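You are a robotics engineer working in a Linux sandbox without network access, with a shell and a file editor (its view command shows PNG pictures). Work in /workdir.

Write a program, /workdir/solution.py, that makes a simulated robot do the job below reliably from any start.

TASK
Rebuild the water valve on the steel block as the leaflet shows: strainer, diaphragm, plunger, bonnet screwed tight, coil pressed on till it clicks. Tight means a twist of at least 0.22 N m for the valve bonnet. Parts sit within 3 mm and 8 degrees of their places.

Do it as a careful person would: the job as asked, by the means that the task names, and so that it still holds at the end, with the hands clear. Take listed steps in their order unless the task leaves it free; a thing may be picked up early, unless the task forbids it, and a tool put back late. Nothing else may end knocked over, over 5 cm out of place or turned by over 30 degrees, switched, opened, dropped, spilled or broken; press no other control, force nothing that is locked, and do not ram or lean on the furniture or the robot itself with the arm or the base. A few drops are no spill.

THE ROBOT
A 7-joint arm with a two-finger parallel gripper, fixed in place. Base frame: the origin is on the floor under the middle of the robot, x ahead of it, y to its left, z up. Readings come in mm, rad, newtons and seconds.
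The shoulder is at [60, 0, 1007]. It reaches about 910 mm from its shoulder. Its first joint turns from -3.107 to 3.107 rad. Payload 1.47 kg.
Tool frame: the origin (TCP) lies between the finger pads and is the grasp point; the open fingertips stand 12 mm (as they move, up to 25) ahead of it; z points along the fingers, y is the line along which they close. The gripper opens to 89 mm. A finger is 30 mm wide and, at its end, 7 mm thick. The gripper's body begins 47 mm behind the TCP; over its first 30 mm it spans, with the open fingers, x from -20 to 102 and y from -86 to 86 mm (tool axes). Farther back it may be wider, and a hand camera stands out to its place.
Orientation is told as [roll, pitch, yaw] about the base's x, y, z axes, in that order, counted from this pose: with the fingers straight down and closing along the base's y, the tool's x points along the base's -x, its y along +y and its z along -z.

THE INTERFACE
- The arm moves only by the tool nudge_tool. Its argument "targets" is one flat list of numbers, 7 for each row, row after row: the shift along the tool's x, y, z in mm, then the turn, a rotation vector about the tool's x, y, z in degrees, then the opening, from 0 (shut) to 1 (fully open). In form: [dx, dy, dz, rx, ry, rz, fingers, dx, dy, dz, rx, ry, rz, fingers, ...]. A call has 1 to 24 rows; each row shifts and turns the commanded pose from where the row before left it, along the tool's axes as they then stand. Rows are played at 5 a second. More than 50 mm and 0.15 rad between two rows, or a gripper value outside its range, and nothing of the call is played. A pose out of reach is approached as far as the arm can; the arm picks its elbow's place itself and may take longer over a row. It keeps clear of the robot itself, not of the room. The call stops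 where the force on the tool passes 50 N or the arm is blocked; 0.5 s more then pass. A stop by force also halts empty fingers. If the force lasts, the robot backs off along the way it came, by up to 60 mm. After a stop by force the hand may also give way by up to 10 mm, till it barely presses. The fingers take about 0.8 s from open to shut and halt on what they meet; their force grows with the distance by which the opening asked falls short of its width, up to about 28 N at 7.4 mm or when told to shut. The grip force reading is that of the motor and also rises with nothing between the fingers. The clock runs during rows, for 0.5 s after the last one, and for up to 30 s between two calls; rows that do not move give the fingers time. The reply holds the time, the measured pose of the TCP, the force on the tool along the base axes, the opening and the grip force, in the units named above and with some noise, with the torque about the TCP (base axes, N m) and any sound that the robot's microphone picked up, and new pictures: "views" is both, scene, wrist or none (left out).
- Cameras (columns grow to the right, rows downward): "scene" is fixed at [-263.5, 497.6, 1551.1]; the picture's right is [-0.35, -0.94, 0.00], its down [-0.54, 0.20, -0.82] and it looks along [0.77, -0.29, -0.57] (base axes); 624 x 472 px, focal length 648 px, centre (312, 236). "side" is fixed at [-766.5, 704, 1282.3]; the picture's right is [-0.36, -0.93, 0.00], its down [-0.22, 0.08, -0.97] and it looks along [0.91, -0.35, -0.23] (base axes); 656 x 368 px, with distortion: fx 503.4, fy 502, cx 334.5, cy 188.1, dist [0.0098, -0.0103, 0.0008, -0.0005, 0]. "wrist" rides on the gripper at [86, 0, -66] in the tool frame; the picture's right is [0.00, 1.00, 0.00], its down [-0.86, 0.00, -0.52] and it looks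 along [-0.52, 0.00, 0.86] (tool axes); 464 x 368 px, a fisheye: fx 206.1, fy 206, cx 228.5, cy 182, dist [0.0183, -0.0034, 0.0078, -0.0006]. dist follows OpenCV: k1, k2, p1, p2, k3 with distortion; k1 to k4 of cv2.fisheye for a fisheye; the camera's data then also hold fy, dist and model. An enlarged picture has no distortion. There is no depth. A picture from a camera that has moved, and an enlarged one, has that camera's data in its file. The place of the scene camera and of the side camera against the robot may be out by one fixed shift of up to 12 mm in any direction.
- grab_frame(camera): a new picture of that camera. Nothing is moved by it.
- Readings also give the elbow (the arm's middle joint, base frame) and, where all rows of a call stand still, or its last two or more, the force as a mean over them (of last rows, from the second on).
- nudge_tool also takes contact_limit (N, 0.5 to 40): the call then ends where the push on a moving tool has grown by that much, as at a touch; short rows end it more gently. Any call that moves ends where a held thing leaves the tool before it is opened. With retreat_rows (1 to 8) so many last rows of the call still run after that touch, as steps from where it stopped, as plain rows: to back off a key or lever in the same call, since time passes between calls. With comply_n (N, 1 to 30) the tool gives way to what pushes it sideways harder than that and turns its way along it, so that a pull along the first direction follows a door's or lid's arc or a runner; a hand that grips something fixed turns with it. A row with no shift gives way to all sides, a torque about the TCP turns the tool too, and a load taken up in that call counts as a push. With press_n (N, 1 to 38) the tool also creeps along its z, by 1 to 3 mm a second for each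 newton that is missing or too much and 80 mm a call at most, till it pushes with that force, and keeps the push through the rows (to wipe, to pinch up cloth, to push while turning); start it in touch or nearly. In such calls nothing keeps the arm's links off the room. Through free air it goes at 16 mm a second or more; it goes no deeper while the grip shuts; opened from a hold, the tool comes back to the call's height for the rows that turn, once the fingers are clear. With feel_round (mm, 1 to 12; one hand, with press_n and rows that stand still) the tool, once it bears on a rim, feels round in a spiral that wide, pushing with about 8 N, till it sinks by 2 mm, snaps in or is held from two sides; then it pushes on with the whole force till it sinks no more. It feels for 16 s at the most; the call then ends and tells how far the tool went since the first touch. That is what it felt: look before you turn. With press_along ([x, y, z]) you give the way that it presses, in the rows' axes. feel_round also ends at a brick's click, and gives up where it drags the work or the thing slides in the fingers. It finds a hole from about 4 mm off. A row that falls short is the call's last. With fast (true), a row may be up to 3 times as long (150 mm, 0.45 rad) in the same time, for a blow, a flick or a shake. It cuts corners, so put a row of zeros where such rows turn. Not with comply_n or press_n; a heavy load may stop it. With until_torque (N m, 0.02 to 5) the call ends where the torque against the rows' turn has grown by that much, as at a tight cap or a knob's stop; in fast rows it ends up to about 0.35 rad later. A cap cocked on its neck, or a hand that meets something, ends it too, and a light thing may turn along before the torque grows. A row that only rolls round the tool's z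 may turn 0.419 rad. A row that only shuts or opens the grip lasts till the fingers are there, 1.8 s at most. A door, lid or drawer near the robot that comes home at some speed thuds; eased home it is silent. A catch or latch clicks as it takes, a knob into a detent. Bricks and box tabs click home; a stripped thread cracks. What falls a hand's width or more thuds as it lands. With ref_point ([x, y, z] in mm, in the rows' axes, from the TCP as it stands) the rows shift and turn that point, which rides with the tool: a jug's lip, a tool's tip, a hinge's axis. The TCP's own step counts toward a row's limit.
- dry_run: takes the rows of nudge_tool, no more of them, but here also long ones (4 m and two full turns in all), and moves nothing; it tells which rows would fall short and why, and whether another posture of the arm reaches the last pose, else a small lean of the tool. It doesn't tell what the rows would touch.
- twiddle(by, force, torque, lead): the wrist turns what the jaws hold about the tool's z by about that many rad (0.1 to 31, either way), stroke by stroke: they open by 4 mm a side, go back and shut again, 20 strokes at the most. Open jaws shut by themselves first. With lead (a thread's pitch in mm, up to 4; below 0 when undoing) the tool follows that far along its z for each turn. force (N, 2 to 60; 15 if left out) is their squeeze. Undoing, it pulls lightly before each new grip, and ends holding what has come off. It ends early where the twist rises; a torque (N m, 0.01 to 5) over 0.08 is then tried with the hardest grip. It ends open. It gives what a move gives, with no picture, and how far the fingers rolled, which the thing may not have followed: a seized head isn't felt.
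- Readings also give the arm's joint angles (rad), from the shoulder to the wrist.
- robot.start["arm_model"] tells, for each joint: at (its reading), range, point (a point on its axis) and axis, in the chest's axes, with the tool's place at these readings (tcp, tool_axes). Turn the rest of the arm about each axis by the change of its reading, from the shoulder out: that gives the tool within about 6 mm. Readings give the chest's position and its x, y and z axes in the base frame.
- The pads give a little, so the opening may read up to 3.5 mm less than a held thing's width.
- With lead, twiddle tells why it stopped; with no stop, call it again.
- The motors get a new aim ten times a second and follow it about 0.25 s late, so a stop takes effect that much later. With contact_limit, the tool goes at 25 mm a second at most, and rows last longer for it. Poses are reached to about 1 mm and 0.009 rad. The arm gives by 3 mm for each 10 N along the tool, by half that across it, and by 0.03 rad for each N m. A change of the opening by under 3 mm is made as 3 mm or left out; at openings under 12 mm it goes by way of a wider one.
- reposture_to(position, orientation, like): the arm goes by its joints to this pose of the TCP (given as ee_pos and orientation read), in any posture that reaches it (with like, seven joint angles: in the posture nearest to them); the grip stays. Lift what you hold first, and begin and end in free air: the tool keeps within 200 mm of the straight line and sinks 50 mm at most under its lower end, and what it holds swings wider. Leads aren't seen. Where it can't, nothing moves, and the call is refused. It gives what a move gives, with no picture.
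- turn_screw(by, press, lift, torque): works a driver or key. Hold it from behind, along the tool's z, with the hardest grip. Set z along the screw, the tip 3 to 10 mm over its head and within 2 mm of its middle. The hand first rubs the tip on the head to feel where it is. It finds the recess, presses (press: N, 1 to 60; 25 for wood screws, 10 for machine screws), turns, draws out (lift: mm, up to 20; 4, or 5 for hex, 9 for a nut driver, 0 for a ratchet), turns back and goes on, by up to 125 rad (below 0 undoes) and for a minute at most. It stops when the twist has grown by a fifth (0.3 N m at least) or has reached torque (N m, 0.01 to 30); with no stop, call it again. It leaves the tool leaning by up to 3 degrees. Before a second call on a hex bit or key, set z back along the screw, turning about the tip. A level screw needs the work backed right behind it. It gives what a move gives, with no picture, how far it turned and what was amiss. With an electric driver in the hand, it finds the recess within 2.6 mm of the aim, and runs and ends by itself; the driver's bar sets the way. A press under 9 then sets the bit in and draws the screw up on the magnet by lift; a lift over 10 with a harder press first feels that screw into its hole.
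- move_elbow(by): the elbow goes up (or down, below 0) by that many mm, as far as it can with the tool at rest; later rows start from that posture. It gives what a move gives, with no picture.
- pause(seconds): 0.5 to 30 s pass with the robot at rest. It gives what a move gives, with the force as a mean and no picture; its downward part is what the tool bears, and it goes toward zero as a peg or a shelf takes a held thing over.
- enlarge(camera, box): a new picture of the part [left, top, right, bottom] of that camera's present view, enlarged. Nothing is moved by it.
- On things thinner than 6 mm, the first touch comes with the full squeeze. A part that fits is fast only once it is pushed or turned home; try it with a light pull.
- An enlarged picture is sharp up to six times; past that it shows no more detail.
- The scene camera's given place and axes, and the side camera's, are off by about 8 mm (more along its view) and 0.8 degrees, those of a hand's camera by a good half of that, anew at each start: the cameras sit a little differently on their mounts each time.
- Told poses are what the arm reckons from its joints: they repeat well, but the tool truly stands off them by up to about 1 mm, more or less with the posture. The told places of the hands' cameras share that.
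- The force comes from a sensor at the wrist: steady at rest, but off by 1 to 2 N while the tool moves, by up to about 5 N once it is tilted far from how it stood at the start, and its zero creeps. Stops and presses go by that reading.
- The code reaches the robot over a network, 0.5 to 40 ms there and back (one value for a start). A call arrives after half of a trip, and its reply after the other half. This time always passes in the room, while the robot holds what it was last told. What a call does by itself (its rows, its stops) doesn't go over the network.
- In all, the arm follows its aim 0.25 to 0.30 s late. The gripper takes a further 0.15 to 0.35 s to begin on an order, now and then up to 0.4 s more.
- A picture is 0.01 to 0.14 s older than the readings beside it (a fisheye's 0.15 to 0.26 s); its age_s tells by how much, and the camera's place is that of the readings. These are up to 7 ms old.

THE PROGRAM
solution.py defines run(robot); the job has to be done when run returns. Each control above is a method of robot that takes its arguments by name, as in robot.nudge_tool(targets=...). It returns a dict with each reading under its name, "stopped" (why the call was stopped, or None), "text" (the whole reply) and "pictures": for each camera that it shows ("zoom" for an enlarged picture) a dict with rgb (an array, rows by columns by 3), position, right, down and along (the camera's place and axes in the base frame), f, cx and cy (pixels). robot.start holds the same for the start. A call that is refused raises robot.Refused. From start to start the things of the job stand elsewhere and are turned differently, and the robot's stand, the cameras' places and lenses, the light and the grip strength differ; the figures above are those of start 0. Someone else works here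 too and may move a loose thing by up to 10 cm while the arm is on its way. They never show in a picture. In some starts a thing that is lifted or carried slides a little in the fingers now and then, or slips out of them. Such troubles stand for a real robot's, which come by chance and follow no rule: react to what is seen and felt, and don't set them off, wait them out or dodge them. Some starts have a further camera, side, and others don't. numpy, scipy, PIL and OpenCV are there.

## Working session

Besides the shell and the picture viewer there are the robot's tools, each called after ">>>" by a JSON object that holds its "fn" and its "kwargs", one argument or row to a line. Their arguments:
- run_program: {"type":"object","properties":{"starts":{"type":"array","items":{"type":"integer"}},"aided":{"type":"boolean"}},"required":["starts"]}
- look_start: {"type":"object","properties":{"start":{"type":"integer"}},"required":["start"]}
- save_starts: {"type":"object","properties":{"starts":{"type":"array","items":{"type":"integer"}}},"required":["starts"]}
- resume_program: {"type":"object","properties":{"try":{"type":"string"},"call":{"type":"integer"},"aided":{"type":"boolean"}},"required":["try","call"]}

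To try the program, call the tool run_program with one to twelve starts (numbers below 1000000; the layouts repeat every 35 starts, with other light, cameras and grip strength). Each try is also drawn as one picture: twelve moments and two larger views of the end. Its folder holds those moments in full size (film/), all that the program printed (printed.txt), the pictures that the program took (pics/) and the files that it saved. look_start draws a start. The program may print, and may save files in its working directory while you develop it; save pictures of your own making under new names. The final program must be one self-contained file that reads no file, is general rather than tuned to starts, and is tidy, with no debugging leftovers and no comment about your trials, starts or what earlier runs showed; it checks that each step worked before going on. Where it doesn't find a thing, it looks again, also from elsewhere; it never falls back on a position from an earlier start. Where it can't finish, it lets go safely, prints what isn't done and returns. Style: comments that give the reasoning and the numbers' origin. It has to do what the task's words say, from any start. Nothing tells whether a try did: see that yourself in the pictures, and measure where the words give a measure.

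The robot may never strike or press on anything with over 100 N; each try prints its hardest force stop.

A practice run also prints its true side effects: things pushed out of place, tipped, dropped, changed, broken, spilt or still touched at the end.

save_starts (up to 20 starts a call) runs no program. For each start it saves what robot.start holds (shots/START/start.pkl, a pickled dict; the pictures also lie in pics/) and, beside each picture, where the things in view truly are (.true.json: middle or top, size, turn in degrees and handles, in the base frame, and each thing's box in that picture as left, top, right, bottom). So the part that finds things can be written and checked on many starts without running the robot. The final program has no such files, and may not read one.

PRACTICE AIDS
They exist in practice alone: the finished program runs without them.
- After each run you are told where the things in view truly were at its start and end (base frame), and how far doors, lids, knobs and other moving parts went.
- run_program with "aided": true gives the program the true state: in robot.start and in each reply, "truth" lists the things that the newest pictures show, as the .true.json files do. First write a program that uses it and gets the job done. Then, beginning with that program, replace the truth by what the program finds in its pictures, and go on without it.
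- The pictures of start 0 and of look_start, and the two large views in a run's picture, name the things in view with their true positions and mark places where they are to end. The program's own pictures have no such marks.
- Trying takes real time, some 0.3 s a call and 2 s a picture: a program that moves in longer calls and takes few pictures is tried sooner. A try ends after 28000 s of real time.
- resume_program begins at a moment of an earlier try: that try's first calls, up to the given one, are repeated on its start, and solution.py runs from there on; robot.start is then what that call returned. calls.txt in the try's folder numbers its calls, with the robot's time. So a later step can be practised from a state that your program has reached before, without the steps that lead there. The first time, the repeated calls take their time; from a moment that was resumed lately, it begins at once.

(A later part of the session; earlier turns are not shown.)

```bash
cd /workdir && cat src/8_*.py dev/tail.py dev/tail2.py dev/ed.py
```

```text
# ---------------------------------------------------------------- the job

TIGHT_AT, PITCH = 43.7, 2.3  # the bonnet's base over the table when it is home, and its thread
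TWIST = 0.3  # N m: a third more than the 0.22 asked; the pads slip at about twice this
RIBS = 20
STRIDE = 0.13  # rad a row, of the 0.15 allowed
CLICKED_AT = 66.5  # the coil's base once its clip has taken
ATTEMPTS = 7


class Job(Hands):
    def insert(self, part):
        """Lowers the held part into its seat, by sight and then by feel, and lets go."""
        arm = self.arm
        rise = part.mouth + HOVER - part.seat[2, 3]

        def pose_at(height, spin):
            return self.body.pose @ part.seat @ shift(z=height) @ turn(z=spin) @ inv(self.in_hand)

        def off_seat():
            return inv(self.body.pose @ part.seat) @ arm.tool @ self.in_hand

        self.see_in_hand()
        spin = next((s for s in self.placings(part, self.in_hand) if self.travel(pose_at(rise, s))), None)
        if spin is None:
            raise Upset(f"there is no clear way to the valve with the {part.name}")
        # The seats forgive about 1 mm. A part that catches although it seems in line is tried a little
        # to each side: first along the tool's x, in which the camera is least sure.
        for offset in (0, 0), (0, 0), (1.3, 0), (-1.3, 0), (0, 1.1), (0, -1.1):
            for _ in range(3):
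                self.see_in_hand()
                self.track_body()
                off = off_seat()
                if norm(off[:2, 3]) < 3 and tilt_of(off) < 2 * DEG and off[2, 3] > rise - HOVER + 3:
                    break
                if not self.travel(pose_at(rise, spin)):
                    raise Upset(f"there is no clear way to line the {part.name} up")
            if self.clearance([pose_at(0, spin)], arm.width)[0] < 0:
                raise Upset(f"the {part.name} has slid too far in the fingers")
            aside = shift(*arm.tool[:2, :2] @ offset)
            arm.feel(*[aside @ arm.corrected(pose_at(height, spin)) for height in (rise - HOVER + 2, -3)], force=4)
            if off_seat()[2, 3] < (part.rim - part.seat[2, 3]) / 2:
                return self.let_go()
            self.lift()
        raise Upset(f"the {part.name} does not go in")

    def install(self, part):
        """Fetches a part, puts it in and makes sure that it is there."""
        if part in self.fitted:
            return
        if not (self.near_valve(part) and self.seated(part, part.seat)):
            if part.pose is None or not self.near_valve(part):
                self.survey(part)
            self.fetch(part)
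            self.arm.heard = ""
            self.insert(part)
            if not self.seated(part, part.seat):
                raise Upset(f"the {part.name} does not sit right")
        self.fitted.append(part)
        self.lost_at = None

    def near_valve(self, part):
        place = self.lost_at if part.pose is None else part.middle()
        return place is not None and norm((place - (self.body.pose @ part.seat)[:3, 3])[:2]) < 25

    def arc(self, bonnet):
        """The longest run of grips round the bonnet, clockwise, that are in reach and clear all the way down."""
        best, opening = [], bonnet.grip[0] + 14
        outward = heading(bonnet.pose[:3, 3] - self.arm.joints.shoulder) - heading(self.body.pose[:3, 0])
        for lean in LEANS:
            grips = []
            for roll in np.arange(-2.6, 2.61, STRIDE):
                grip = top_grip(bonnet, outward - np.pi - roll, lean)
                ends = [self.body.pose @ shift(CHAMBER_X, 0, z) @ grip for z in (TIGHT_AT, bonnet.seat[2, 3] + 14)]
                clear = self.clearance(ends, opening, bonnet).min() > 4
                grips = grips + [grip] if clear and all(self.reachable(pose) is not None for pose in ends) else []
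                best = grips if len(grips) > len(best) else best
            if len(best) > 15:
                break
        if len(best) < 5:
            raise Upset("there is no room to turn the bonnet")
        return best

    def read_bonnet(self, bonnet):
        """The bonnet's height in the body's frame, and the turn of its ribs within their spacing."""
        self.track_body()
        view = self.arm.zoom(bonnet.middle(), bonnet.size + 6)
        axis = self.body.pose @ shift(CHAMBER_X)
        guesses = [axis @ shift(z=bonnet.pose[2, 3] - self.table + dz) for dz in (0, -1.5, 1.5)]
        tries = [fit([view], bonnet, guess, [.15, .15, 2, .004, .004, 0], 1.5) for guess in guesses]
        pose, share = max(tries, key=lambda entry: entry[1])
        if share < SEEN:
            if bonnet.pose[2, 3] > self.table + bonnet.seat[2, 3] - 1:  # the thread has not taken: put it on anew
                self.fitted.remove(bonnet)
            raise Upset("the bonnet does not sit square on the valve")
        bonnet.pose = pose
        angles = heading(carry(inv(axis), view.eye)) + np.linspace(-1, 1, 120) * 2 * np.pi / RIBS * 2
        wall = np.array([np.c_[23 * np.cos(angles), 23 * np.sin(angles), z + 0 * angles] for z in range(5, 16, 2)])
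        pixels = view.project(carry(bonnet.pose, wall)).astype(np.float32)
        shade = cv2.remap(view.rgb.mean(2).astype(np.float32), pixels, None, cv2.INTER_LINEAR).mean(0)
        ribs = np.angle(np.sum(np.gradient(shade) * np.hanning(len(shade)) * np.exp(1j * RIBS * angles))) / RIBS
        return bonnet.pose[2, 3] - self.table, ribs

    def bears_twist(self, bonnet, zero):
        """Winds the wrist up a degree at a time till the twist stands above TWIST for two readings at rest."""
        axis, borne = bonnet.pose[:3, 3], 0
        for _ in range(9):
            self.arm.play([shift(*axis) @ turn(z=0 if borne else -DEG) @ shift(*-axis) @ self.arm.aim])
            borne = borne + 1 if self.arm.torque[2] - zero > TWIST else 0
            if borne == 2:
                return True
        return False

    def screw_down(self, bonnet):
        """Turns the bonnet home stroke by stroke.

        Ribs snatching at the pads also make the torque jump, so one reading proves nothing. It is
        tight once it is down and, in a fresh grip, bears the twist at rest while its ribs stay put.
        """
        self.install(bonnet)
        arm, width, grips = self.arm, bonnet.grip[0], self.arc(bonnet)

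        def pose_at(angle, height):
            return self.body.pose @ shift(CHAMBER_X, 0, height) @ turn(z=-angle) @ grips[0]

        arm.set_opening(width + 14)
        if not self.travel(self.drawn_in(self.standing_off(bonnet, pose_at(0, bonnet.pose[2, 3] - self.table)))):
            raise Upset("there is no clear way to the bonnet")
        height, _ = self.read_bonnet(bonnet)
        if arm.feel(*[arm.corrected(pose_at(0, height + z)) for z in (14, 0)], force=5, step=3):
            raise Upset("the fingers met something beside the bonnet")
        arm.move([arm.aim])
        height, ribs = self.read_bonnet(bonnet)
        for stroke in range(30):
            # Briskly down to 0.7 mm short of home, as the height is good to half that; then slowly.
            room, free = STRIDE * (len(grips) - 1), (height - TIGHT_AT - 0.7) / PITCH * 2 * np.pi
            brisk = free > 0.4
            angles = np.arange(0, min(room, free), STRIDE) if brisk else np.arange(0, min(room, 2.5), 0.04)
            heights, zero = height - PITCH * angles / (2 * np.pi), arm.torque[2]
            # Till the thread has taken, it is pressed on lightly: 1 mm of the arm's give is 2 to 3 N.
            press = 1.0 if height > bonnet.seat[2, 3] - 1 else 0.0
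            poses = [arm.corrected(pose_at(angle, z - press)) for angle, z in zip(angles, heights)]
            self.shut_on(bonnet, width)
            stopped = arm.play(poses[1:], until_torque=2 * TWIST if brisk else TWIST)
            bore_it = stopped and height < TIGHT_AT + 1.5 and self.bears_twist(bonnet, zero)
            done = np.argmin([norm(rotvec(inv(pose) @ arm.tool)) for pose in poses])
            arm.set_opening(width + 14)
            bonnet.pose = shift(z=heights[done] - height) @ bonnet.pose
            back = np.linspace(angles[done], 0, int(angles[done] / STRIDE) + 2)
            arm.move([arm.corrected(pose_at(angle, heights[done])) for angle in back])
            before, (height, ribs) = ribs, self.read_bonnet(bonnet)
            # Within one rib's spacing, the ribs tell how far it went.
            stood = angles[done] < 15 * DEG and abs(wrap(ribs - before, 2 * np.pi / RIBS)) < 3 * DEG
            if bore_it and stood and height < TIGHT_AT + 1:
                return arm.back_off(stand_off(bonnet, inv(grips[0])))
        raise Upset("the bonnet does not come tight")

    def press_home(self, coil):
        """Presses on the coil's top, a fingertip each side of the bonnet's tube, till its clip takes.

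        The grip alone would slide at 16 N, and the clip needs about 20.
        """
        arm, opening = self.arm, 18.5
        arm.set_opening(opening)
        top = self.body.pose @ coil.seat @ shift(z=coil.height)
        # Leaning, the fingertips bear with their lower edge, so that edge goes over the middle.
        poses = [top @ turn(z=spin) @ pose_of((0, 0, 0), FINGERS_DOWN) @ turn(y=lean)
                 @ shift(PAD_HALF * np.sign(lean), 0, -fingertip(opening)) for lean in LEANS for spin in circle(12)]
        poses.sort(key=lambda pose: 10 * tilt_of(pose @ turn(y=np.pi)) + norm(rotvec(inv(arm.aim) @ pose)))
        pose = next((p for p in poses if self.reachable(p) is not None and self.travel(shift(z=14) @ p)), None)
        if pose is None:
            raise Upset("there is no clear way to the top of the coil")
        before = self.body.pose
        self.track_body()
        pose = arm.corrected(self.body.pose @ inv(before) @ pose)
        touched = arm.feel(shift(z=8) @ pose, shift(z=-6) @ pose, force=4)
        if not touched or arm.tool[2, 3] > pose[2, 3] + 2.5:
            raise Upset("the fingers did not land on the coil")
        for force in 26, 36:
            if "snap" not in arm.heard and "click" not in arm.heard:
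                arm.feel(shift(z=-23) @ arm.aim, force=force, step=1)
        arm.move(between(arm.aim, shift(z=25) @ pose, 8))
        if "snap" not in arm.heard and "click" not in arm.heard:
            raise Upset("the coil has not clicked")

    def check_result(self):
        """A last look at the two parts that still show."""
        strainer, coil = self.parts[0], self.parts[-1]
        self.install(strainer)
        if not self.seated(strainer, strainer.seat):
            self.fitted.remove(strainer)
            raise Upset("the strainer does not sit right")
        known = coil.pose
        if not self.seated(coil, shift(CHAMBER_X, 0, CLICKED_AT)):
            coil.pose = known
            raise Upset("the coil does not sit right")

    def stand_clear(self):
        self.arm.set_opening(self.arm.width + 14)
        self.arm.back_off(50)
        self.arm.raise_elbow()

    def recover(self):
        """Ends with the hand empty and clear, and with the valve's place known."""
        arm, part = self.arm, self.held
        if part and arm.width < EMPTY:
            self.lost_at = arm.tool[:3, 3]
            self.held, part.squeeze, part.pose = None, 1.0, None
        if self.held:
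            self.lift()
        else:
            self.stand_clear()
        if self.valve_lost:
            self.refind_body()
        if self.held:
            with suppress(Upset):  # unseen, it still goes down by feel
                self.see_in_hand()
            self.put_down(self.upright_holds(), self.free_spots(self.taken_from))

    def rebuild(self):
        strainer, diaphragm, plunger, bonnet, coil = self.parts
        self.to_do = [("find the valve and the parts", self.get_bearings)]
        self.to_do += [(f"fit the {part.name}", partial(self.install, part)) for part in self.parts[:4]]
        self.to_do += [("screw the bonnet tight", partial(self.screw_down, bonnet)),
                       ("fit the coil", partial(self.install, coil)),
                       ("press the coil home", partial(self.press_home, coil)),
                       ("check the result", self.check_result),
                       ("take the hand away", self.stand_clear)]
        while self.to_do:
            name, step = self.to_do[0]
            for attempt in range(ATTEMPTS):
                try:
                    if attempt:
                        self.recover()
                    step()
                    break
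                except GiveUp:
                    raise
                except Exception as trouble:  # an upset, a refused call or a fit with no solution: look afresh
                    print(f"{name}: {trouble}")
            else:
                raise GiveUp(f"{ATTEMPTS} attempts to {name} failed")
            self.to_do.pop(0)

    def let_go_safely(self):
        """Sets down what is held, if need be on whatever lies below, and stands clear."""
        self.valve_lost = False
        with suppress(Exception):
            return self.recover()
        with suppress(Exception):
            if self.held:
                self.arm.feel(shift(z=self.table + 20 - self.arm.aim[2, 3]) @ self.arm.aim, force=4)
                self.let_go()


def run(robot):
    job = Job(robot)
    try:
        job.rebuild()
        print("The valve is rebuilt.")
    except GiveUp as reason:
        job.let_go_safely()
        print(f"Stopped: {reason}. Not done: {', '.join(name for name, _ in job.to_do)}.")

# ================= debugging tail (never part of the final program)
import pickle as _pk, time as _tm, traceback as _tb
np.set_printoptions(precision=2,suppress=True,linewidth=170)
import builtins as _bi
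_DF=open('dbg.txt','w') if __name__!='solution' or not __import__('os').path.exists('src') else None
def print(*a,**k):
    _bi.print(*a,file=_DF,flush=True)
    if not str(a[0]).startswith(' '): _bi.print(*a)
    _e=__import__('sys').exc_info()[1]
    if _e is not None and not isinstance(_e,(Upset,GiveUp)) and ': ' in str(a[0]): _bi.print(_tb.format_exc()[-700:])
_LOG=[]; _T={}; _t0=_tm.time()
def _truth(r):
    for t in r.get('truth') or []: _T[t['name'].split()[-1]]=t
_last=['']
class _Spy:
    def __init__(s,r): s._r=r; s.start=r.start; s.Refused=r.Refused; s.t=0; _truth(r.start)
    def __getattr__(s,n):
        f=getattr(s._r,n)
        def g(**k):
            r=f(**k); _old=dict(_T); _truth(r); s.t=r.get('t',s.t)
            for _n,_t in _T.items():
                _o=_old.get(_n); _h=_J.held.name if _J.held else ''
                if _o and _n!=_h and _n!=_last[0] and norm(np.subtract(_o['centre'],_t['centre']))>4: print(f'MOVED [{s.t:.0f}] {_n} {_o["centre"]} -> {_t["centre"]} t{_t.get("tilt")} tcp {r.get("ee_pos")}')
            if r.get('truth'): _last[0]=_J.held.name if _J.held else ''
            if r.get('stopped'): print(f'      [{s.t:.0f}] {n} stopped: {r["stopped"][:70]} F={r.get("wrist_force")} T={r.get("ft_torque")}')
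            if r.get('heard'): print(f'      [{s.t:.0f}] HEARD {r["heard"]}')
            for kk in r:
                if 'short' in kk: print('      ',kk,r[kk])
            return r
        return g
_view=Arm.view
def _v(self,pic):
    v=_view(self,pic); v.idx=len(_LOG)
    _LOG.append(dict(pic=pic,tool=self.tool.copy(),width=self.width,mend=self.mend.copy(),truth=dict(_T),q=self.angles.copy(),tag='',fits=[])); return v
Arm.view=_v
_fit=fit
def fit(views,thing,guess,doubt,reach,others=(),about=None):
    pose,share=_fit(views,thing,guess,doubt,reach,others,about)
    i=getattr(views[-1],'idx',None)
    if i is not None: _LOG[i]['fits'].append(dict(name=thing.name,guess=guess,pose=pose,share=share,doubt=doubt,reach=reach,about=about,others=[(o.name,o.pose.copy()) for o in others]))
    return pose,share
_move=Arm.move
def _m(self,poses):
    q=self.angles
    for p in poses:
        s=self.joints.solve(q,p); q=q if s is None else s[0]
    _move(self,poses); gap=inv(poses[-1])@self.tool
    if abs(q-self.angles).max()>.25 or norm(gap[:3,3])>1.5 or norm(rotvec(gap))>.012: print('      move: gap',gap[:3,3],rotvec(gap)/DEG,'q',self.angles,'dq',self.angles-q)
Arm.move=_m
def _wrapm(cls,name,fmt=None):
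    f=getattr(cls,name)
    def g(self,*a,**k):
        t=_tm.process_time(); r=f(self,*a,**k)
        print(f'  [{self.robot.t:.0f}s pic {len(_LOG)} cpu {_tm.process_time()-t:.1f}] {name}',*[x.name for x in a if hasattr(x,'name')],fmt(self,r,*a) if fmt else '')
        return r
    setattr(cls,name,g)
def _ps(p): return 'None' if p is None else f'{p[:3,3]} y{heading(p[:3,0])/DEG:.1f} t{tilt_of(p)/DEG:.1f}'
def _tr(n):
    t=_T.get(n); return '' if not t else f'TRUE {t["centre"]} y{t.get("yaw")} t{t.get("tilt")}'
_wrapm(Bench,'locate_board',lambda s,r:_ps(s.board.pose)+_tr('board'))
_wrapm(Bench,'map_obstacles',lambda s,r,*a:(f'{_ps(s.leaflet.pose@shift((s.leaflet.solids[0].low[0]+s.leaflet.solids[0].high[0])/2))} w{(s.leaflet.solids[0].high-s.leaflet.solids[0].low)[0]:.0f}' if s.leaflet else 'NO LEAFLET')+f' clutter {0 if s.clutter is None else s.clutter.n} '+_tr('leaflet'))
_wrapm(Bench,'find_body',lambda s,r,*a:_ps(r)+_tr('body'))
_wrapm(Bench,'calibrate',lambda s,r:_ps(s.body.pose)+f' mend {s.arm.mend[:3,3]} {rotvec(s.arm.mend)/DEG}')
def _tp(part,pose):
    t=_T.get(part.name)
    if pose is None: return 'None '+_tr(part.name)
    if not t: return _ps(pose)
    c=carry(pose,np.array([0,3. if part.name=='coil' else 0,dict(strainer=13.3,diaphragm=10,plunger=14,bonnet=28,coil=14)[part.name]]))
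    return f'err {c-t["centre"]} y{heading(pose[:3,0])/DEG:.1f}/{t["yaw"]} t{tilt_of(pose)/DEG:.1f}/{t["tilt"]}'
_wrapm(Finder,'measure',lambda s,r,p,g:f'{r[1]:.2f} '+_tp(p,r[0]))
_wrapm(Finder,'hunt',lambda s,r,p,*a:_tp(p,r))
_wrapm(Finder,'survey')
_wrapm(Finder,'track_body',lambda s,r,*a:f'{_LOG[-1]["fits"][-1]["share"]:.2f} '+_ps(s.body.pose))
_wrapm(Finder,'see_in_hand',lambda s,r:f'{[round(float(f["share"]),2) for f in _LOG[-1]["fits"]]} w{s.arm.width} in_hand {s.in_hand[:3,3]} sl{np.arctan2(s.in_hand[0,2],-s.in_hand[2,2])/DEG:.1f} seat {(inv(s.body.pose@s.held.seat)@s.held.pose)[:3,3]} '+_tp(s.held,s.held.pose)+f' TH{carry(inv(s.arm.tool),np.array(_T[s.held.name]["centre"]))}')
_wrapm(Finder,'seated',lambda s,r,p,seat:f'{r} {[round(float(f["share"]),2) for f in _LOG[-1]["fits"]]} '+('' if p.pose is None else _ps(inv(s.body.pose@seat)@p.pose))+' '+_tp(p,p.pose))
_wrapm(Hands,'take',lambda s,r,*a:f'w{s.arm.width} tilt {norm(split(s.arm.tool)[1])/DEG:.0f} q7 {s.arm.angles[6]:.2f}')
_wrapm(Hands,'fetch'); _wrapm(Hands,'make_room'); _wrapm(Hands,'put_down',lambda s,r,*a:f'tilt {norm(split(s.arm.tool)[1])/DEG:.0f}')
_wrapm(Job,'insert',lambda s,r,*a:f'tilt {norm(split(s.arm.tool)[1])/DEG:.0f} q7 {s.arm.angles[6]:.2f}')
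_wrapm(Job,'arc',lambda s,r,*a:len(r)); _wrapm(Job,'read_bonnet',lambda s,r,b:f'z {r[0]:.2f} ribs {r[1]/DEG:.1f} sh {max(f["share"] for f in _LOG[-1]["fits"]):.2f} '+_tr('bonnet')+f' body y{_T.get("body",{}).get("yaw")}')
_wrapm(Job,'press_home'); _wrapm(Job,'recover')
_init=Job.__init__
def _i(self,robot):
    global _J
    _J=self; _init(self,robot)
Job.__init__=_i
_run=run
def run(robot):
    robot=_Spy(robot)
    try: _run(robot)
    except Exception: _tb.print_exc(file=__import__('sys').stdout)
    finally:
        for l in _LOG: l['table']=_J.table; l['board']=_J.board.pose; l['body']=_J.body.pose; l['leaflet']=_J.leaflet and (_J.leaflet.pose,_J.leaflet.solids[0].low,_J.leaflet.solids[0].high)
        _pk.dump(_LOG,open('log.pkl','wb')); print('real',_tm.time()-_t0,'robot',robot.t)
_bt=Job.bears_twist
def _b(self,b,z):
    r=_bt(self,b,z); print('      bears',r,self.arm.torque,z); return r
Job.bears_twist=_b
def sub(f,a,b,c=1):
    f='/workdir/src/'+f; s=open(f).read(); assert s.count(a)>=1,(f,a); open(f,'w').write(s.replace(a,b,c))
def block(f,a,b,new):
    f='/workdir/src/'+f; s=open(f).read(); i=s.index(a); j=s.index(b,i) if b else len(s); open(f,'w').write(s[:i]+new+s[j:])
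```

```bash
cd /workdir && cat dev/mock.py dev/t1.py dev/show.py dev/t13.py dev/lib.py dev/t15.py dev/t16.py; ls runs
```

```text
# crude kinematic stand-in for the simulator: smoke tests and planning tests only
exec(open('/workdir/dev/lib.py').read())
import copy
CEN=dict(strainer=(0,0,13.3),diaphragm=(0,0,10),plunger=(0,0,14),bonnet=(0,0,28),coil=(0,3,14))
COL=dict(strainer=(40,70,170),diaphragm=(35,35,35),plunger=(150,150,150),bonnet=(120,125,130),coil=(190,30,30))
class Fake:
    class Refused(Exception): pass
    def __init__(s,n):
        s.start=pickle.load(open(f'/workdir/shots/{n}/start.pkl','rb')); T=LAY[n]; s.t=0
        a=Arm(s); s.j=a.joints; s.q=a.angles; s.pose=a.tool; s.mount=a.mount; s.lens=a.lens; s.w=88.7; s.held=None; s.tq=0; s.hook=None; s.calls=0
        s.body=valve_body(); s.board=parts_board(); s.parts=valve_parts(); s.seated=[]; s.minc=99
        s.body.pose=shift(*T['body']['centre'][:2],750)@turn(z=T['body']['yaw']*DEG)
        if 'board' in T: s.board.pose=shift(*T['board']['centre'][:2],750)@turn(z=T['board']['yaw']*DEG)
        else:
            b=next(b for b in (find_board(View(s.start['pictures'][c]),750) for c in ('wrist','scene','side') if c in s.start['pictures']) if b is not None); s.board.pose=b
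        l=T.get('leaflet'); s.leaflet=l and Thing('leaflet',[Box((-210,210),(0,310),(-130,3))],pose=shift(*l['centre'][:2],750)@turn(z=l['yaw']*DEG)@shift(0,-100,0)@turn(x=60*DEG))
        for p in s.parts:
            t=T[p.name]; s.put(p,t['centre'],t['yaw']*DEG,t['tilt'])
    def ground(s,c): return Finder.ground(type('x',(),dict(board=s.board,body=s.body,table=750)),np.array(c,float))
    def put(s,p,c,yaw,tilt,spin=0): p.pose=shift(*c[:2],s.ground(c))@p.resting(turn(z=yaw)@turn(y=tilt*DEG)@turn(z=spin))
    def reply(s,stop=None,**k):
        e=Rotation.from_matrix(s.pose[:3,:3]@FINGERS_DOWN).as_euler('xyz')
        return dict(t=s.t,ee_pos=s.pose[:3,3].tolist(),orientation=e.tolist(),width=s.w,ft_torque=[0,0,s.tq],stopped=stop,**{'joint angles':s.q.tolist()},**k)
    def between_pads(s):
        for p in s.parts[::-1]:
            P=carry(inv(s.pose)@p.pose,p.skin); m=(abs(P[:,0])<15)&(P[:,2]<fingertip(min(s.w,46)))&(abs(P[:,1])<s.w/2+1)
            if m.sum()>2: return p,np.ptp(P[m,1])
        return None,0
    def nudge_tool(s,targets,contact_limit=None,until_torque=None):
        rows=np.reshape(targets,(-1,7)); assert len(rows)<=24; s.calls+=1; heard=''
        for r in rows:
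            s.t+=.2; assert norm(r[:3])<=50 and (norm(r[3:6])*DEG<=.15), r
            new=s.pose@nudged([*r[:3],*r[3:6]*DEG]); w=r[6]*88.7; assert 0<=r[6]<=1
            if s.hook:
                st=s.hook(s)
                if st: return s.reply(st)
            if s.held and w>s.w+1:
                p=s.held; s.held=None; s.tq=0; p.squeeze=1; s.settle(p)
            if not s.held and w<s.w:
                p,pw=s.between_pads()
                if p and w<pw: s.held=p; s.inh=inv(s.pose)@p.pose; s.w=pw*(.55 if p.soft else 1); p.squeeze=.55 if p.soft else 1; s.inh=s.inh@turn(z=heading(s.inh[1,:2])-np.pi/2) if p.soft else s.inh
            if not s.held: s.w=w
            sol=s.j.solve(s.q,new)
            if sol is None: print('FAKE: out of reach',new[:3,3]); return s.reply('out of reach')
            p=s.held; coil=s.parts[4]
            if p and p.name=='bonnet' and p in s.seated and abs(r[5])>.1 and abs(r[2])<3:
                z=p.pose[2,3]-abs(r[5])/360*2.3
                if z<750+43.7: s.tq=.5; s.pose,s.q=new,sol[0]; return s.reply('torque' if until_torque else None)
                p.pose[2,3]=z
            elif p:
                pp=new@s.inh; low=carry(pp,p.skin)[:,2].min(); home=s.body.pose@p.seat
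                fl=home[2,3] if norm((pp-home)[:2,3])<4 else s.ground(p.middle(pp))
                if low<fl-.3 and new[2,3]<s.pose[2,3]-.01:
                    new=shift(z=fl-low)@new; p.pose=new@s.inh; s.pose=new
                    return s.reply('the force on the tool changed by as much as was asked' if contact_limit else 'force 50')
                p.pose=pp
                if p in s.seated and low>fl+3: s.seated.remove(p)
            elif contact_limit and coil in s.seated and abs(s.w-18.5)<1 and coil.distance(carry(new,hand_skin(s.w))).min()<0:
                if contact_limit>20: heard='snap'; coil.pose[2,3]=816.5
                return s.reply('the force on the tool changed by as much as was asked',heard=heard)
            s.pose,s.q=new,sol[0]
            if (abs(s.q[[0,2,4,6]])>3.1).any(): print('FAKE: joint limit',s.q)
            pts=carry(new,hand_skin(s.w))
            for t in [s.body,s.board,s.leaflet,*s.parts]:
                if t and t is not s.held and t.distance(pts).min()<-1.5: print('FAKE: hand in',t.name,round(s.t),round(t.distance(pts).min(),1))
        s.t+=.5; return s.reply()
    def move_elbow(s,by):
        for _ in range(60):
            tool,pts,ax=s.j.forward(s.q); J=np.c_[np.cross(ax,tool[:3,3]-pts),250*ax].T; n=np.linalg.svd(J)[2][-1]
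            c=[s.j.solve(s.q+k*.05*n,s.pose) for k in (1,-1)]; c=[x for x in c if x and x[1][3][2]>pts[3][2]+.02]
            if not c: break
            s.q=max(c,key=lambda x:x[1][3][2])[0]
        return s.reply()
    def settle(s,p):
        home=s.body.pose@p.seat
        if p in s.seated: return
        if norm((p.pose-home)[:2,3])<3: p.pose=shift(*home[:3,3])@turn(z=heading(p.pose[:3,0])); s.seated.append(p)
        elif tilt_of(p.pose)<p.rights+.1: s.put(p,p.middle(),heading(p.pose[:3,0]),0)
        else: s.put(p,p.middle(),heading(p.pose[:3,2]),min(p.tips,key=lambda t:abs(t*DEG-tilt_of(p.pose))))
    def render(s,pic,size):
        K=2; pic['rgb']=np.zeros((size[1],size[0],3),np.uint8); v=View(pic); im=np.full((size[1]*K,size[0]*K,3),205,np.uint8)
        hand=Thing('f',finger_boxes(s.w)+HAND_BOXES[:1],pose=s.pose)
        px=lambda P:np.clip((v.project(P)+.5)*K-.5,-9000,9000)
        things=[s.board,s.body]+sorted(s.parts,key=lambda p:-norm(p.middle()-v.eye))
        for t in things+[hand]:
            c={'board':(200,140,80),'valve body':(110,115,120),'f':(25,25,25)}.get(t.name) or COL[t.name]
            for k,so in enumerate(t.solids):
                P=carry(t.pose,so.surface(8.)*[1,t.squeeze,1])
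                if (carry(inv(v.camera),P)[:,2]<5).any(): continue
                if t is s.body and k: c=(170,165,150)
                if t in s.seated and t.name in('strainer','diaphragm'): continue
                cv2.fillConvexPoly(im,cv2.convexHull(np.round(px(P)).astype(np.int32)),c)
        for t in things[1:]:
            e=t.outline(t.pose,v.eye,[o for o in things[1:]+[hand] if o is not t]); L=3.1 if t is s.body else 1.1
            if not len(e): continue
            e=e[carry(inv(v.camera)@t.pose,e[:,:3])[:,2]>5]
            L=np.where(np.abs(e[:,2])>17,1.1,L)[:,None]
            a,b=px(carry(t.pose,e[:,:3]-L*e[:,3:])),px(carry(t.pose,e[:,:3]+L*e[:,3:]))
            n=unit((b-a)[:,::-1]*(1,-1))*1.5
            for u,w,m in zip(a,b,n):
                for sg,c in((1,(250,250,250)),(-1,(0,0,0))): cv2.line(im,tuple(int(x) for x in (u+sg*m)*8),tuple(int(x) for x in (w+sg*m)*8),c,2,cv2.LINE_AA,3)
        pic['rgb']=cv2.resize(im,size,interpolation=cv2.INTER_AREA); return pic
    def cam(s,C,**k): return dict(position=C[:3,3],right=C[:3,0],down=C[:3,1],along=C[:3,2],**k)
    def grab_frame(s,camera):
        if camera!='wrist': return s.reply(pictures={camera:s.start['pictures'][camera]})
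        p=dict(s.start['pictures']['wrist']); p.update(s.cam(s.pose@s.mount))
        return s.reply(pictures=dict(wrist=s.render(p,(464,368))))
    def enlarge(s,camera,box):
        assert 0<=box[0]<box[2]<=464 and 0<=box[1]<box[3]<=368,box
        C=s.pose@s.mount; z=s.lens.rays(np.array([(box[0]+box[2])/2,(box[1]+box[3])/2]))@s.lens.camera[:3,:3]
        x=unit(np.cross([0,1,0],z)); C=C@pose_of((0,0,0),np.c_[x,np.cross(z,x),z])
        s.lastpic=s.render(s.cam(C,f=232/np.tan((box[2]-box[0])/2/206),cx=232,cy=232),(464,464))
        return s.reply(pictures=dict(zoom=s.lastpic))
def job_for(f,bearings=False):
    j=Job(f); j.leaflet=f.leaflet; j.map_obstacles=lambda p:None
    if not bearings:
        j.table=750; j.board.pose=f.board.pose.copy(); j.body.pose=f.body.pose.copy(); j.get_bearings=lambda:None
    return j
if __name__=='__main__':
    for n in map(int,sys.argv[1:]):
        f=Fake(n); j=job_for(f,True); t=time.time()
        j.read_bonnet=(lambda rb:lambda b:(rb(b)[0],0.))(j.read_bonnet)
        try: j.rebuild(); print(n,'done',f.t,f.calls,time.time()-t,[p.name for p in f.seated])
        except GiveUp as e: print(n,'gave up',e); j.let_go_safely(); cv2.imwrite('/workdir/v/a.png',f.lastpic['rgb'][...,::-1])
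exec(open('/workdir/dev/lib.py').read())
def load(run):
    L=pickle.load(open(f'/workdir/runs/{run}/log.pkl','rb')); mend=L[-1]['mend']
    V=[View(l['pic'],mend,Thing('f',finger_boxes(l['width'])+HAND_BOXES[:1],pose=l['tool'])) for l in L]
    return L,V
if __name__=='__main__':
  ims=[]
  for run in sys.argv[1:]:
    L,V=load(run)
    for a,b in ((0,1),(2,3)):
        P=stereo_points(V[a],V[b]); im=cv2.resize(V[a].rgb,None,fx=2,fy=2)
        for p,u in zip(P,V[a].project(P)):
            cv2.circle(im,tuple(int(x) for x in u*2),2,(255,0,0) if p[2]>770 else (0,255,0) if p[2]>730 else (0,0,255),-1)
        ims.append(im)
  mont(ims,'/workdir/v/a.png',2,800)
from t1 import *
# show.py run i j ... : pictures with their best fit drawn
L,V=load(sys.argv[1]); ims=[];lab=[]
P={p.name:p for p in valve_parts()}; P['valve body']=valve_body()
idx=[]
for a in sys.argv[2:]:
    idx+=list(range(int(a.split('-')[0]),int(a.split('-')[-1])+1))
for i in idx:
    l=L[i]; v=V[i]; F=l['fits'] or (L[i+2]['fits'] if i+2<len(L) and len(L[i+2]['fits'])==3 else [])
    th=[]
    if F:
        f=max(F,key=lambda f:f['share']); oth=[]
        for n,p in f['others']:
            if n in P: o=__import__('copy').copy(P[n]); o.pose=p; oth.append(o)
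        t=P[f['name']]; t.squeeze=l['width']/16 if f['name']=='diaphragm' and l['width']<15 else 1
        th=[(t,f['pose'],oth)]
    ims.append(overlay(v,th)); lab.append(f"{i} "+(f"{f['name']} {f['share']:.2f}" if F else ''))
n=len(ims); c=2 if n<=4 else 3 if n<=6 else 4 if n<=12 else 6
mont(ims,'/workdir/v/a.png',c,1800//c if c>2 else 700,lab)
from t1 import *
ims=[];lab=[]
for a in sys.argv[1:]:
    run,ii=a.split(':'); L,V=load(run)
    for i in map(int,ii.split(',')):
        ims.append(cv2.resize(V[i].rgb,None,fx=1.5,fy=1.5,interpolation=cv2.INTER_CUBIC)); lab.append(f"{run} {i}")
mont(ims,'/workdir/v/a.png',3 if len(ims)>4 else 2,620,lab)
import glob,sys,pickle,time,os
sys.path.insert(0,'/workdir/dev')
exec(''.join(open(f).read() for f in sorted(glob.glob('/workdir/src/[1-9]_*.py'))))
from mont import mont
from lay import LAY
np.set_printoptions(precision=2,suppress=True,linewidth=160)
def overlay(view,things,k=2):
    im=cv2.resize(view.rgb,None,fx=k,fy=k,interpolation=cv2.INTER_CUBIC)
    for t,p,*o in things:
        for u in view.traced(t,p,*o)[1]:
            if abs(u).max()<3000: cv2.circle(im,tuple(int(x) for x in ((u+.5)*k-.5)*8),9,(0,255,0),-1,cv2.LINE_AA,3)
    return im
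from t1 import *
import json
L,V=load('024_start3')
f=[f for l in L[:21] for f in l['fits'] if f['name']=='bonnet']; f=max(f,key=lambda f:f['share']); b=valve_parts()[3]; b.pose=f['pose']; print(b.middle(),b.pose[:3,2],f['share'])
tool=pose_of([533.6,259.6,806.2],Rotation.from_euler('xyz',[0.002,1.082,2.62]).as_matrix()@FINGERS_DOWN)
for dz in (0,-10,-20):
  for w in (17.6,30.6):
    S=np.vstack([x.surface(2.) for x in finger_boxes(w)+HAND_BOXES]); d=b.distance(carry(shift(z=dz)@tool,S)); print(dz,w,d.min().round(1),S[d.argmin()],b.distance(carry(shift(z=dz)@tool,hand_skin(w))).min().round(1))
ims=[]
for n in ('066_wrist','068_zoom'):
    pic=json.load(open(f'../runs/025_start3/pics/{n}.json')); pic['rgb']=cv2.imread(f'../runs/025_start3/pics/{n}.png')[...,::-1].copy()
    v=View(pic,L[-1]['mend'] if 'wrist' in n else np.eye(4))
    bx=finger_boxes(17.6)+HAND_BOXES[:2]
    h=Thing('h',bx,[box_edges(*zip(x.low,x.high)) for x in bx])
    ims.append(overlay(v,[(h,tool),(b,b.pose)],3))
mont(ims,'/workdir/v/a.png',2,950)
from t1 import *
ims=[];lab=[]
for n in sorted(LAY):
    T=LAY[n]
    if 'board' in T:
        B=shift(*T['board']['centre'][:2],750)@turn(z=T['board']['yaw']*DEG); print(n,carry(inv(B),np.array(T['plunger']['centre'],float)).round(),end='; ')
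print()
S=Thing('s',[Tube(9,(0,7),6)],[ring(9,7,step=1.5),ring(6,7,step=1.5)],[(9,0,7)])
for run in sorted(glob.glob('../runs/024_start*')):
    run=os.path.basename(run); L,V=load(run); B=L[-1]['board']
    i=max(i for i,v in enumerate(V) if v.fisheye is None and v.scale(B[:3,3])<2 and find_board(v,750) is not None and i>10); v=V[i]; B=find_board(v,750)
    g=np.array([[(x,y,14.5) for x in np.arange(-105,105,.5)] for y in np.arange(75,-75,-.5)])
    ims.append(cv2.remap(v.rgb,v.project(carry(B,g)).astype(np.float32),None,cv2.INTER_LINEAR)); lab.append(run)
    r=search(v,S,[np.eye(4)],[carry(B,np.array([x,y,8.])) for x in(-60,60) for y in (-35,35)],15,1)[0]; p,sh=fit([v],S,r[1],[3,3,.1,0,0,0],2); print(run,carry(inv(B),p[:3,3]),round(r[0],2),round(sh,2))
mont(ims,'/workdir/v/a.png',4,420,lab)
003_start1
004_start0
005_start19
005_start3
006_start19
007_start19
008_start19
009_start19
010_start19
011_start19
012_start19
013_start19
014_start19
015_start19
016_start19
017_start3
017_start30
018_start0
018_start19
019_start19
020_start0
021_start1
021_start2
021_start3
021_start4
021_start5
021_start6
021_start7
021_start8
022_start4
023_start1
023_start10
023_start11
023_start12
023_start13
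023_start14
023_start15
023_start16
023_start17
023_start3
023_start4
023_start9
024_start1
024_start10
024_start11
024_start12
024_start13
024_start3
024_start4
024_start9
025_start3
```

```bash
cd /workdir && grep -n "coil" runs/024_start13/dbg.txt | cut -c1-200 | head -40; echo; cat runs/024_start4/dbg.txt | cut -c1-220 | head -90
```

```text
6:  [46s pic 13 cpu 0.3] measure coil 0.85 err [ 0.41  0.23 -0.64] y177.4/178.0 t0.4/0
7:  [46s pic 13 cpu 0.7] hunt coil err [ 0.41  0.23 -0.64] y177.4/178.0 t0.4/0
106:  [393s pic 84 cpu 0.1] survey coil 
107:  [403s pic 85 cpu 0.3] measure coil 0.78 err [1.75 0.94 0.12] y-152.2/178.0 t0.3/0
108:fit the coil: the coil has moved
110:  [410s pic 86 cpu 0.1] survey coil 
111:  [418s pic 87 cpu 0.3] measure coil 0.91 err [ 0.21  0.63 -0.01] y177.4/178.0 t0.1/0
112:fit the coil: the coil has moved
114:  [425s pic 88 cpu 0.1] survey coil 
115:  [433s pic 89 cpu 0.3] measure coil 0.81 err [1.78 1.04 0.16] y-152.7/178.0 t0.2/0
116:fit the coil: the coil has moved
118:  [441s pic 90 cpu 0.1] survey coil 
119:  [449s pic 91 cpu 0.4] measure coil 0.87 err [0.   0.28 0.07] y177.1/178.0 t0.0/0
120:fit the coil: the coil has moved
122:  [456s pic 92 cpu 0.1] survey coil 
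123:  [464s pic 93 cpu 0.4] measure coil 0.78 err [1.85 1.03 0.24] y-150.5/178.0 t0.2/0
124:fit the coil: the coil has moved
126:  [472s pic 94 cpu 0.1] survey coil 
127:  [480s pic 95 cpu 0.4] measure coil 0.89 err [ 0.36  0.45 -0.01] y177.8/178.0 t0.1/0
128:fit the coil: the coil has moved
130:  [487s pic 96 cpu 0.1] survey coil 
131:  [495s pic 97 cpu 0.3] measure coil 0.81 err [2.16 1.05 0.27] y-149.3/178.0 t0.2/0
132:fit the coil: the coil has moved
134:Stopped: 7 attempts to fit the coil failed. Not done: fit the coil, press the coil home, check the result, take the hand away.

  [4s pic 0 cpu 0.1] locate_board [444.93 310.35 754.84] y176.1 t0.0
  [18s pic 4 cpu 0.0] map_obstacles [722.22 159.6  746.45] y173.6 t58.6 w420 clutter 0 TRUE [717.0, 40.0, 883.0] y170.0 t0
  [32s pic 5 cpu 9.7] find_body [678.28 272.38 756.05] y-162.9 t0.0TRUE [678.0, 272.0, 778.0] y-163.0 t0
  [50s pic 11 cpu 1.1] calibrate [678.64 272.19 750.04] y-163.2 t0.0 mend [ 1.49 -2.66  4.79] [ 0.15 -0.29  0.23]
  [50s pic 11 cpu 0.0] map_obstacles [733.85 136.33 750.04] y170.2 t60.5 w442 clutter 0 TRUE [717.0, 40.0, 883.0] y170.0 t0
  [52s pic 13 cpu 0.3] measure coil 0.86 err [ 0.87 -0.76 -0.11] y175.2/176.0 t0.3/0
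  [52s pic 13 cpu 0.5] hunt coil err [ 0.87 -0.76 -0.11] y175.2/176.0 t0.3/0
  [52s pic 14 cpu 0.1] measure diaphragm 0.91 err [ 0.51 -0.47  0.05] y0.0/176.0 t0.4/0
  [52s pic 14 cpu 0.4] hunt diaphragm err [ 0.51 -0.47  0.05] y0.0/176.0 t0.4/0
  [52s pic 15 cpu 0.2] measure strainer 0.87 err [ 0.18 -0.04  0.32] y-4.1/176.0 t0.8/0
  [52s pic 15 cpu 0.6] hunt strainer err [ 0.18 -0.04  0.32] y-4.1/176.0 t0.8/0
  [52s pic 16 cpu 0.1] measure bonnet 0.70 err [ 0.39 -0.36  0.06] y0.1/176.0 t0.2/0
  [52s pic 16 cpu 0.6] hunt bonnet err [ 0.39 -0.36  0.06] y0.1/176.0 t0.2/0
  [52s pic 17 cpu 0.1] measure plunger 0.19 err [31.12 70.2   0.04] y0.0/-85.0 t0.8/0
  [52s pic 18 cpu 0.1] measure plunger 0.89 err [ 0.8  -0.78 -0.02] y0.1/-85.0 t0.3/0
  [52s pic 18 cpu 0.6] hunt plunger err [ 0.8  -0.78 -0.02] y0.1/-85.0 t0.3/0
  [52s pic 18 cpu 2.9] survey strainer 
MOVED [59] bonnet [487.0, 279.0, 786.0] -> [509.0, 300.0, 786.0] t0 tcp [504.1, 338.7, 830.9]
      move: gap [ 0.72  0.21 -2.73] [-0.29 -0.11  0.03] q [ 0.83  0.48 -0.2   1.84  0.12  0.84  0.64] dq [ 0.   -0.   -0.   -0.01 -0.    0.01  0.  ]
MOVED [63] strainer [509.0, 339.0, 771.0] -> [507.0, 363.0, 772.0] t3 tcp [503.7, 339.0, 820.7]
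MOVED [63] bonnet [509.0, 300.0, 786.0] -> [512.0, 333.0, 787.0] t3 tcp [503.7, 339.0, 820.7]
  [63s pic 19 cpu 0.2] measure strainer 0.24 err [ -6.04 -29.51  -0.71] y-85.7/174.0 t0.6/3
fit the strainer: the strainer is not where it was
      move: gap [-0.69  0.38  2.6 ] [0.17 0.23 0.12] q [ 0.83  0.4  -0.2   1.81  0.1   0.94  0.66] dq [-0.   -0.    0.01  0.01 -0.   -0.02  0.  ]
  [67s pic 19 cpu 0.0] recover 
  [69s pic 21 cpu 0.1] measure plunger 0.86 err [ 1.15 -0.26 -0.06] y0.2/-85.0 t0.4/0
  [69s pic 22 cpu 0.1] measure bonnet 0.04 err [-18.2  -46.01   0.05] y0.1/172.0 t0.8/0
  [69s pic 23 cpu 0.2] measure strainer 0.62 err [ 0.84 -0.05  0.3 ] y-4.9/175.0 t0.8/0
  [69s pic 24 cpu 0.3] measure strainer 0.14 err [ 2.73 -6.81 -4.55] y7.8/175.0 t92.8/0
  [69s pic 24 cpu 1.1] hunt strainer err [ 0.84 -0.05  0.3 ] y-4.9/175.0 t0.8/0
  [69s pic 25 cpu 0.1] measure bonnet 0.72 err [0.87 0.11 0.09] y0.7/172.0 t0.3/0
  [69s pic 25 cpu 0.6] hunt bonnet err [0.87 0.11 0.09] y0.7/172.0 t0.3/0
  [69s pic 25 cpu 2.0] survey strainer 
  [76s pic 26 cpu 0.1] measure bonnet 0.71 err [ 0.57 -0.26  0.03] y-2.4/172.0 t0.2/0
  [84s pic 26 cpu 0.2] take bonnet w45.6 tilt 0 q7 1.54
  [84s pic 27 cpu 0.2] see_in_hand [0.66, 0.66] w45.6 in_hand [-0.36  0.12 31.71] sl-0.3 seat [ 121.88 -105.65  -25.45] err [ 0.2   0.38 -0.41] y-2.4/172.0 t0.2/0 TH[-0.27  0.64  3.3 ]
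      [94] nudge_tool stopped: stopped in row 17: the force on the tool changed by as much as was ask F=[-0.1, 0.1, 0.3] T=[-0.02, -0.01, 0.01]
  [98s pic 27 cpu 0.6] put_down tilt 0
  [98s pic 27 cpu 1.5] make_room strainer 
  [100s pic 29 cpu 0.1] measure plunger 0.92 err [ 1.17 -0.5  -0.13] y-0.2/-85.0 t0.5/0
  [100s pic 30 cpu 0.1] measure bonnet 0.71 err [ 1.19 -0.51  0.01] y1.9/172.0 t0.2/0
  [100s pic 30 cpu 0.4] survey strainer 
  [112s pic 31 cpu 0.2] measure strainer 0.89 err [0.28 0.2  0.32] y-5.4/175.0 t0.3/0
  [118s pic 31 cpu 0.4] take strainer w4.1 tilt 0 q7 -2.30
  [118s pic 31 cpu 2.6] fetch strainer 
  [118s pic 32 cpu 0.2] see_in_hand [0.81, 0.82] w4.1 in_hand [ 5.66 -0.42 40.55] sl-0.3 seat [ 180.03 -136.26  -15.49] err [ 0.19  0.7  -0.15] y-5.5/175.0 t0.4/0 TH[ 5.73 -1.15 27.1 ]
  [125s pic 33 cpu 0.2] see_in_hand [0.39, 0.72] w4.1 in_hand [ 5.73  0.75 44.65] sl-3.1 seat [-0.21  1.78 17.4 ] err [-1.04 -0.67 -2.28] y-162.9/17.0 t3.0/0 TH[ 6.2   0.51 29.09]
  [125s pic 34 cpu 0.0] track_body 0.69 [678.55 271.99 750.04] y-163.1 t0.0
fit the strainer: there is no clear way to line the strainer up
  [126s pic 35 cpu 0.2] see_in_hand [0.69, 0.7] w4.1 in_hand [ 5.58  0.87 44.58] sl-3.0 seat [-0.24  1.7  21.76] err [-1.13 -0.76 -2.91] y-162.8/17.0 t3.0/0 TH[ 6.17  0.61 28.39]
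      [138] nudge_tool stopped: stopped in row 14: the force on the tool changed by as much as was ask F=[-0.1, 0.3, 0.6] T=[-0.06, -0.01, 0.01]
  [141s pic 35 cpu 0.8] put_down tilt 3
  [141s pic 35 cpu 0.9] recover 
  [144s pic 37 cpu 0.3] measure strainer 0.85 err [-1.9   0.21 -6.47] y29.4/30.0 t1.8/0
  [144s pic 38 cpu 0.1] measure plunger 0.89 err [ 1.21 -0.11 -0.14] y-0.2/-85.0 t0.4/0
  [144s pic 38 cpu 0.6] survey strainer 
  [151s pic 39 cpu 0.3] measure strainer 0.71 err [-1.39 -1.66 -6.16] y30.4/30.0 t1.5/0
  [156s pic 39 cpu 0.3] take strainer w4.1 tilt 9 q7 0.34
  [156s pic 39 cpu 0.5] fetch strainer 
  [156s pic 40 cpu 0.2] see_in_hand [0.7, 0.61] w4.1 in_hand [ 2.5   0.86 43.7 ] sl7.1 seat [ 303.17 -159.58  -16.66] err [-2.06 -1.19 -5.32] y30.6/30.0 t1.7/0 TH[ 7.3   0.71 25.61]
  [162s pic 41 cpu 0.2] see_in_hand [0.56, 0.3] w4.1 in_hand [ 2.87  1.18 43.83] sl7.2 seat [ 0.1   1.24 20.43] err [-2.   -1.07 -5.23] y16.9/17.0 t0.2/2 TH[ 7.4   0.49 25.74]
  [162s pic 42 cpu 0.0] track_body 0.72 [678.76 271.91 750.04] y-163.2 t0.0
      [165] nudge_tool stopped: stopped in row 10: the force on the tool changed by as much as was ask F=[-0.3, 0.2, 0.6] T=[-0.02, -0.03, -0.01]
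  [166s pic 43 cpu 0.2] see_in_hand [0.67, 0.2] w4.1 in_hand [ 2.49  1.13 43.78] sl7.4 seat [-0.18 -0.62 21.06] err [-2.06 -1.27 -5.6 ] y16.9/17.0 t0.0/2 TH[ 7.24  0.24 25.35]
  [166s pic 44 cpu 0.0] track_body 0.68 [678.49 272.06 750.04] y-163.2 t0.0
      [169] nudge_tool stopped: stopped in row 9: the force on the tool changed by as much as was aske F=[-0.5, 0.2, 0.2] T=[-0.05, -0.03, 0.0]
  [170s pic 45 cpu 0.2] see_in_hand [0.56, 0.59] w4.1 in_hand [ 2.49  0.86 43.73] sl7.1 seat [-0.08  0.39 20.82] err [-2.19 -1.17 -5.84] y16.9/17.0 t0.4/2 TH[ 7.31  0.13 25.06]
  [170s pic 46 cpu 0.0] track_body 0.65 [678.58 272.01 750.04] y-163.2 t0.0
      [173] nudge_tool stopped: stopped in row 10: the force on the tool changed by as much as was ask F=[-0.4, 0.3, 0.9] T=[-0.08, -0.06, -0.01]
  [174s pic 47 cpu 0.2] see_in_hand [0.59, 0.31] w4.1 in_hand [ 2.64  1.15 43.78] sl7.2 seat [-1.56 -0.19 21.05] err [-1.8  -1.14 -5.61] y16.3/16.0 t0.2/2 TH[ 7.04  0.35 25.28]
  [174s pic 48 cpu 0.0] track_body 0.72 [678.73 271.97 750.04] y-163.2 t0.0
      [177] nudge_tool stopped: stopped in row 10: the force on the tool changed by as much as was ask F=[-1.2, 0.2, 0.4] T=[-0.08, -0.03, -0.01]
  [178s pic 49 cpu 0.2] see_in_hand [0.52, 0.33] w4.1 in_hand [ 2.79  0.99 43.87] sl7.3 seat [ 1.43  0.53 21.33] err [-2.19 -0.82 -5.32] y16.8/17.0 t0.4/2 TH[ 7.43  0.59 25.68]
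  [178s pic 50 cpu 0.0] track_body 0.71 [678.59 271.95 750.04] y-163.1 t0.0
      [181] nudge_tool stopped: stopped in row 10: the force on the tool changed by as much as was ask F=[-1.0, 0.4, 0.3] T=[-0.1, 0.0, 0.01]
  [182s pic 51 cpu 0.2] see_in_hand [0.59, 0.42] w4.1 in_hand [ 2.35  0.8  43.73] sl7.3 seat [ 0.32  0.82 21.47] err [-2.29 -0.71 -5.19] y16.8/17.0 t0.2/2 TH[ 7.06  0.57 25.69]
  [182s pic 52 cpu 0.0] track_body 0.66 [678.61 272.05 750.04] y-163.1 t0.0
      [185] nudge_tool stopped: stopped in row 10: the force on the tool changed by as much as was ask F=[-0.8, 0.3, 0.7] T=[-0.12, -0.02, 0.0]
fit the strainer: the strainer does not go in
  [188s pic 53 cpu 0.2] see_in_hand [0.7, 0.65] w4.1 in_hand [ 2.46  0.88 43.76] sl7.4 seat [-0.8  -0.67 20.81] err [-2.68 -0.92 -5.85] y16.8/17.0 t0.2/2 TH[ 7.75  0.5  25.15]
      [199] nudge_tool stopped: stopped in row 15: the force on the tool changed by as much as was ask F=[-0.2, 0.4, 0.7] T=[-0.09, -0.02, -0.01]
  [202s pic 53 cpu 0.8] put_down tilt 7
  [202s pic 53 cpu 1.0] recover 
  [205s pic 55 cpu 0.3] measure strainer 0.83 err [-1.86  0.95 -6.47] y29.6/30.0 t1.9/0
  [205s pic 56 cpu 0.1] measure plunger 0.89 err [ 1.09 -0.26 -0.15] y-0.2/-85.0 t0.3/0
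  [205s pic 56 cpu 0.6] survey strainer 
  [213s pic 57 cpu 0.3] measure strainer 0.76 err [-1.87 -1.35 -6.28] y31.1/30.0 t1.7/0
  [218s pic 57 cpu 0.4] take strainer w4.1 tilt 9 q7 0.37
  [218s pic 57 cpu 0.5] fetch strainer 
  [218s pic 58 cpu 0.2] see_in_hand [0.74, 0.81] w4.1 in_hand [ 2.25  0.55 44.12] sl7.3 seat [ 302.56 -158.7   -16.97] err [-2.21 -1.66 -5.64] y30.7/31.0 t1.9/1 TH[ 7.53  0.1  25.8 ]
```

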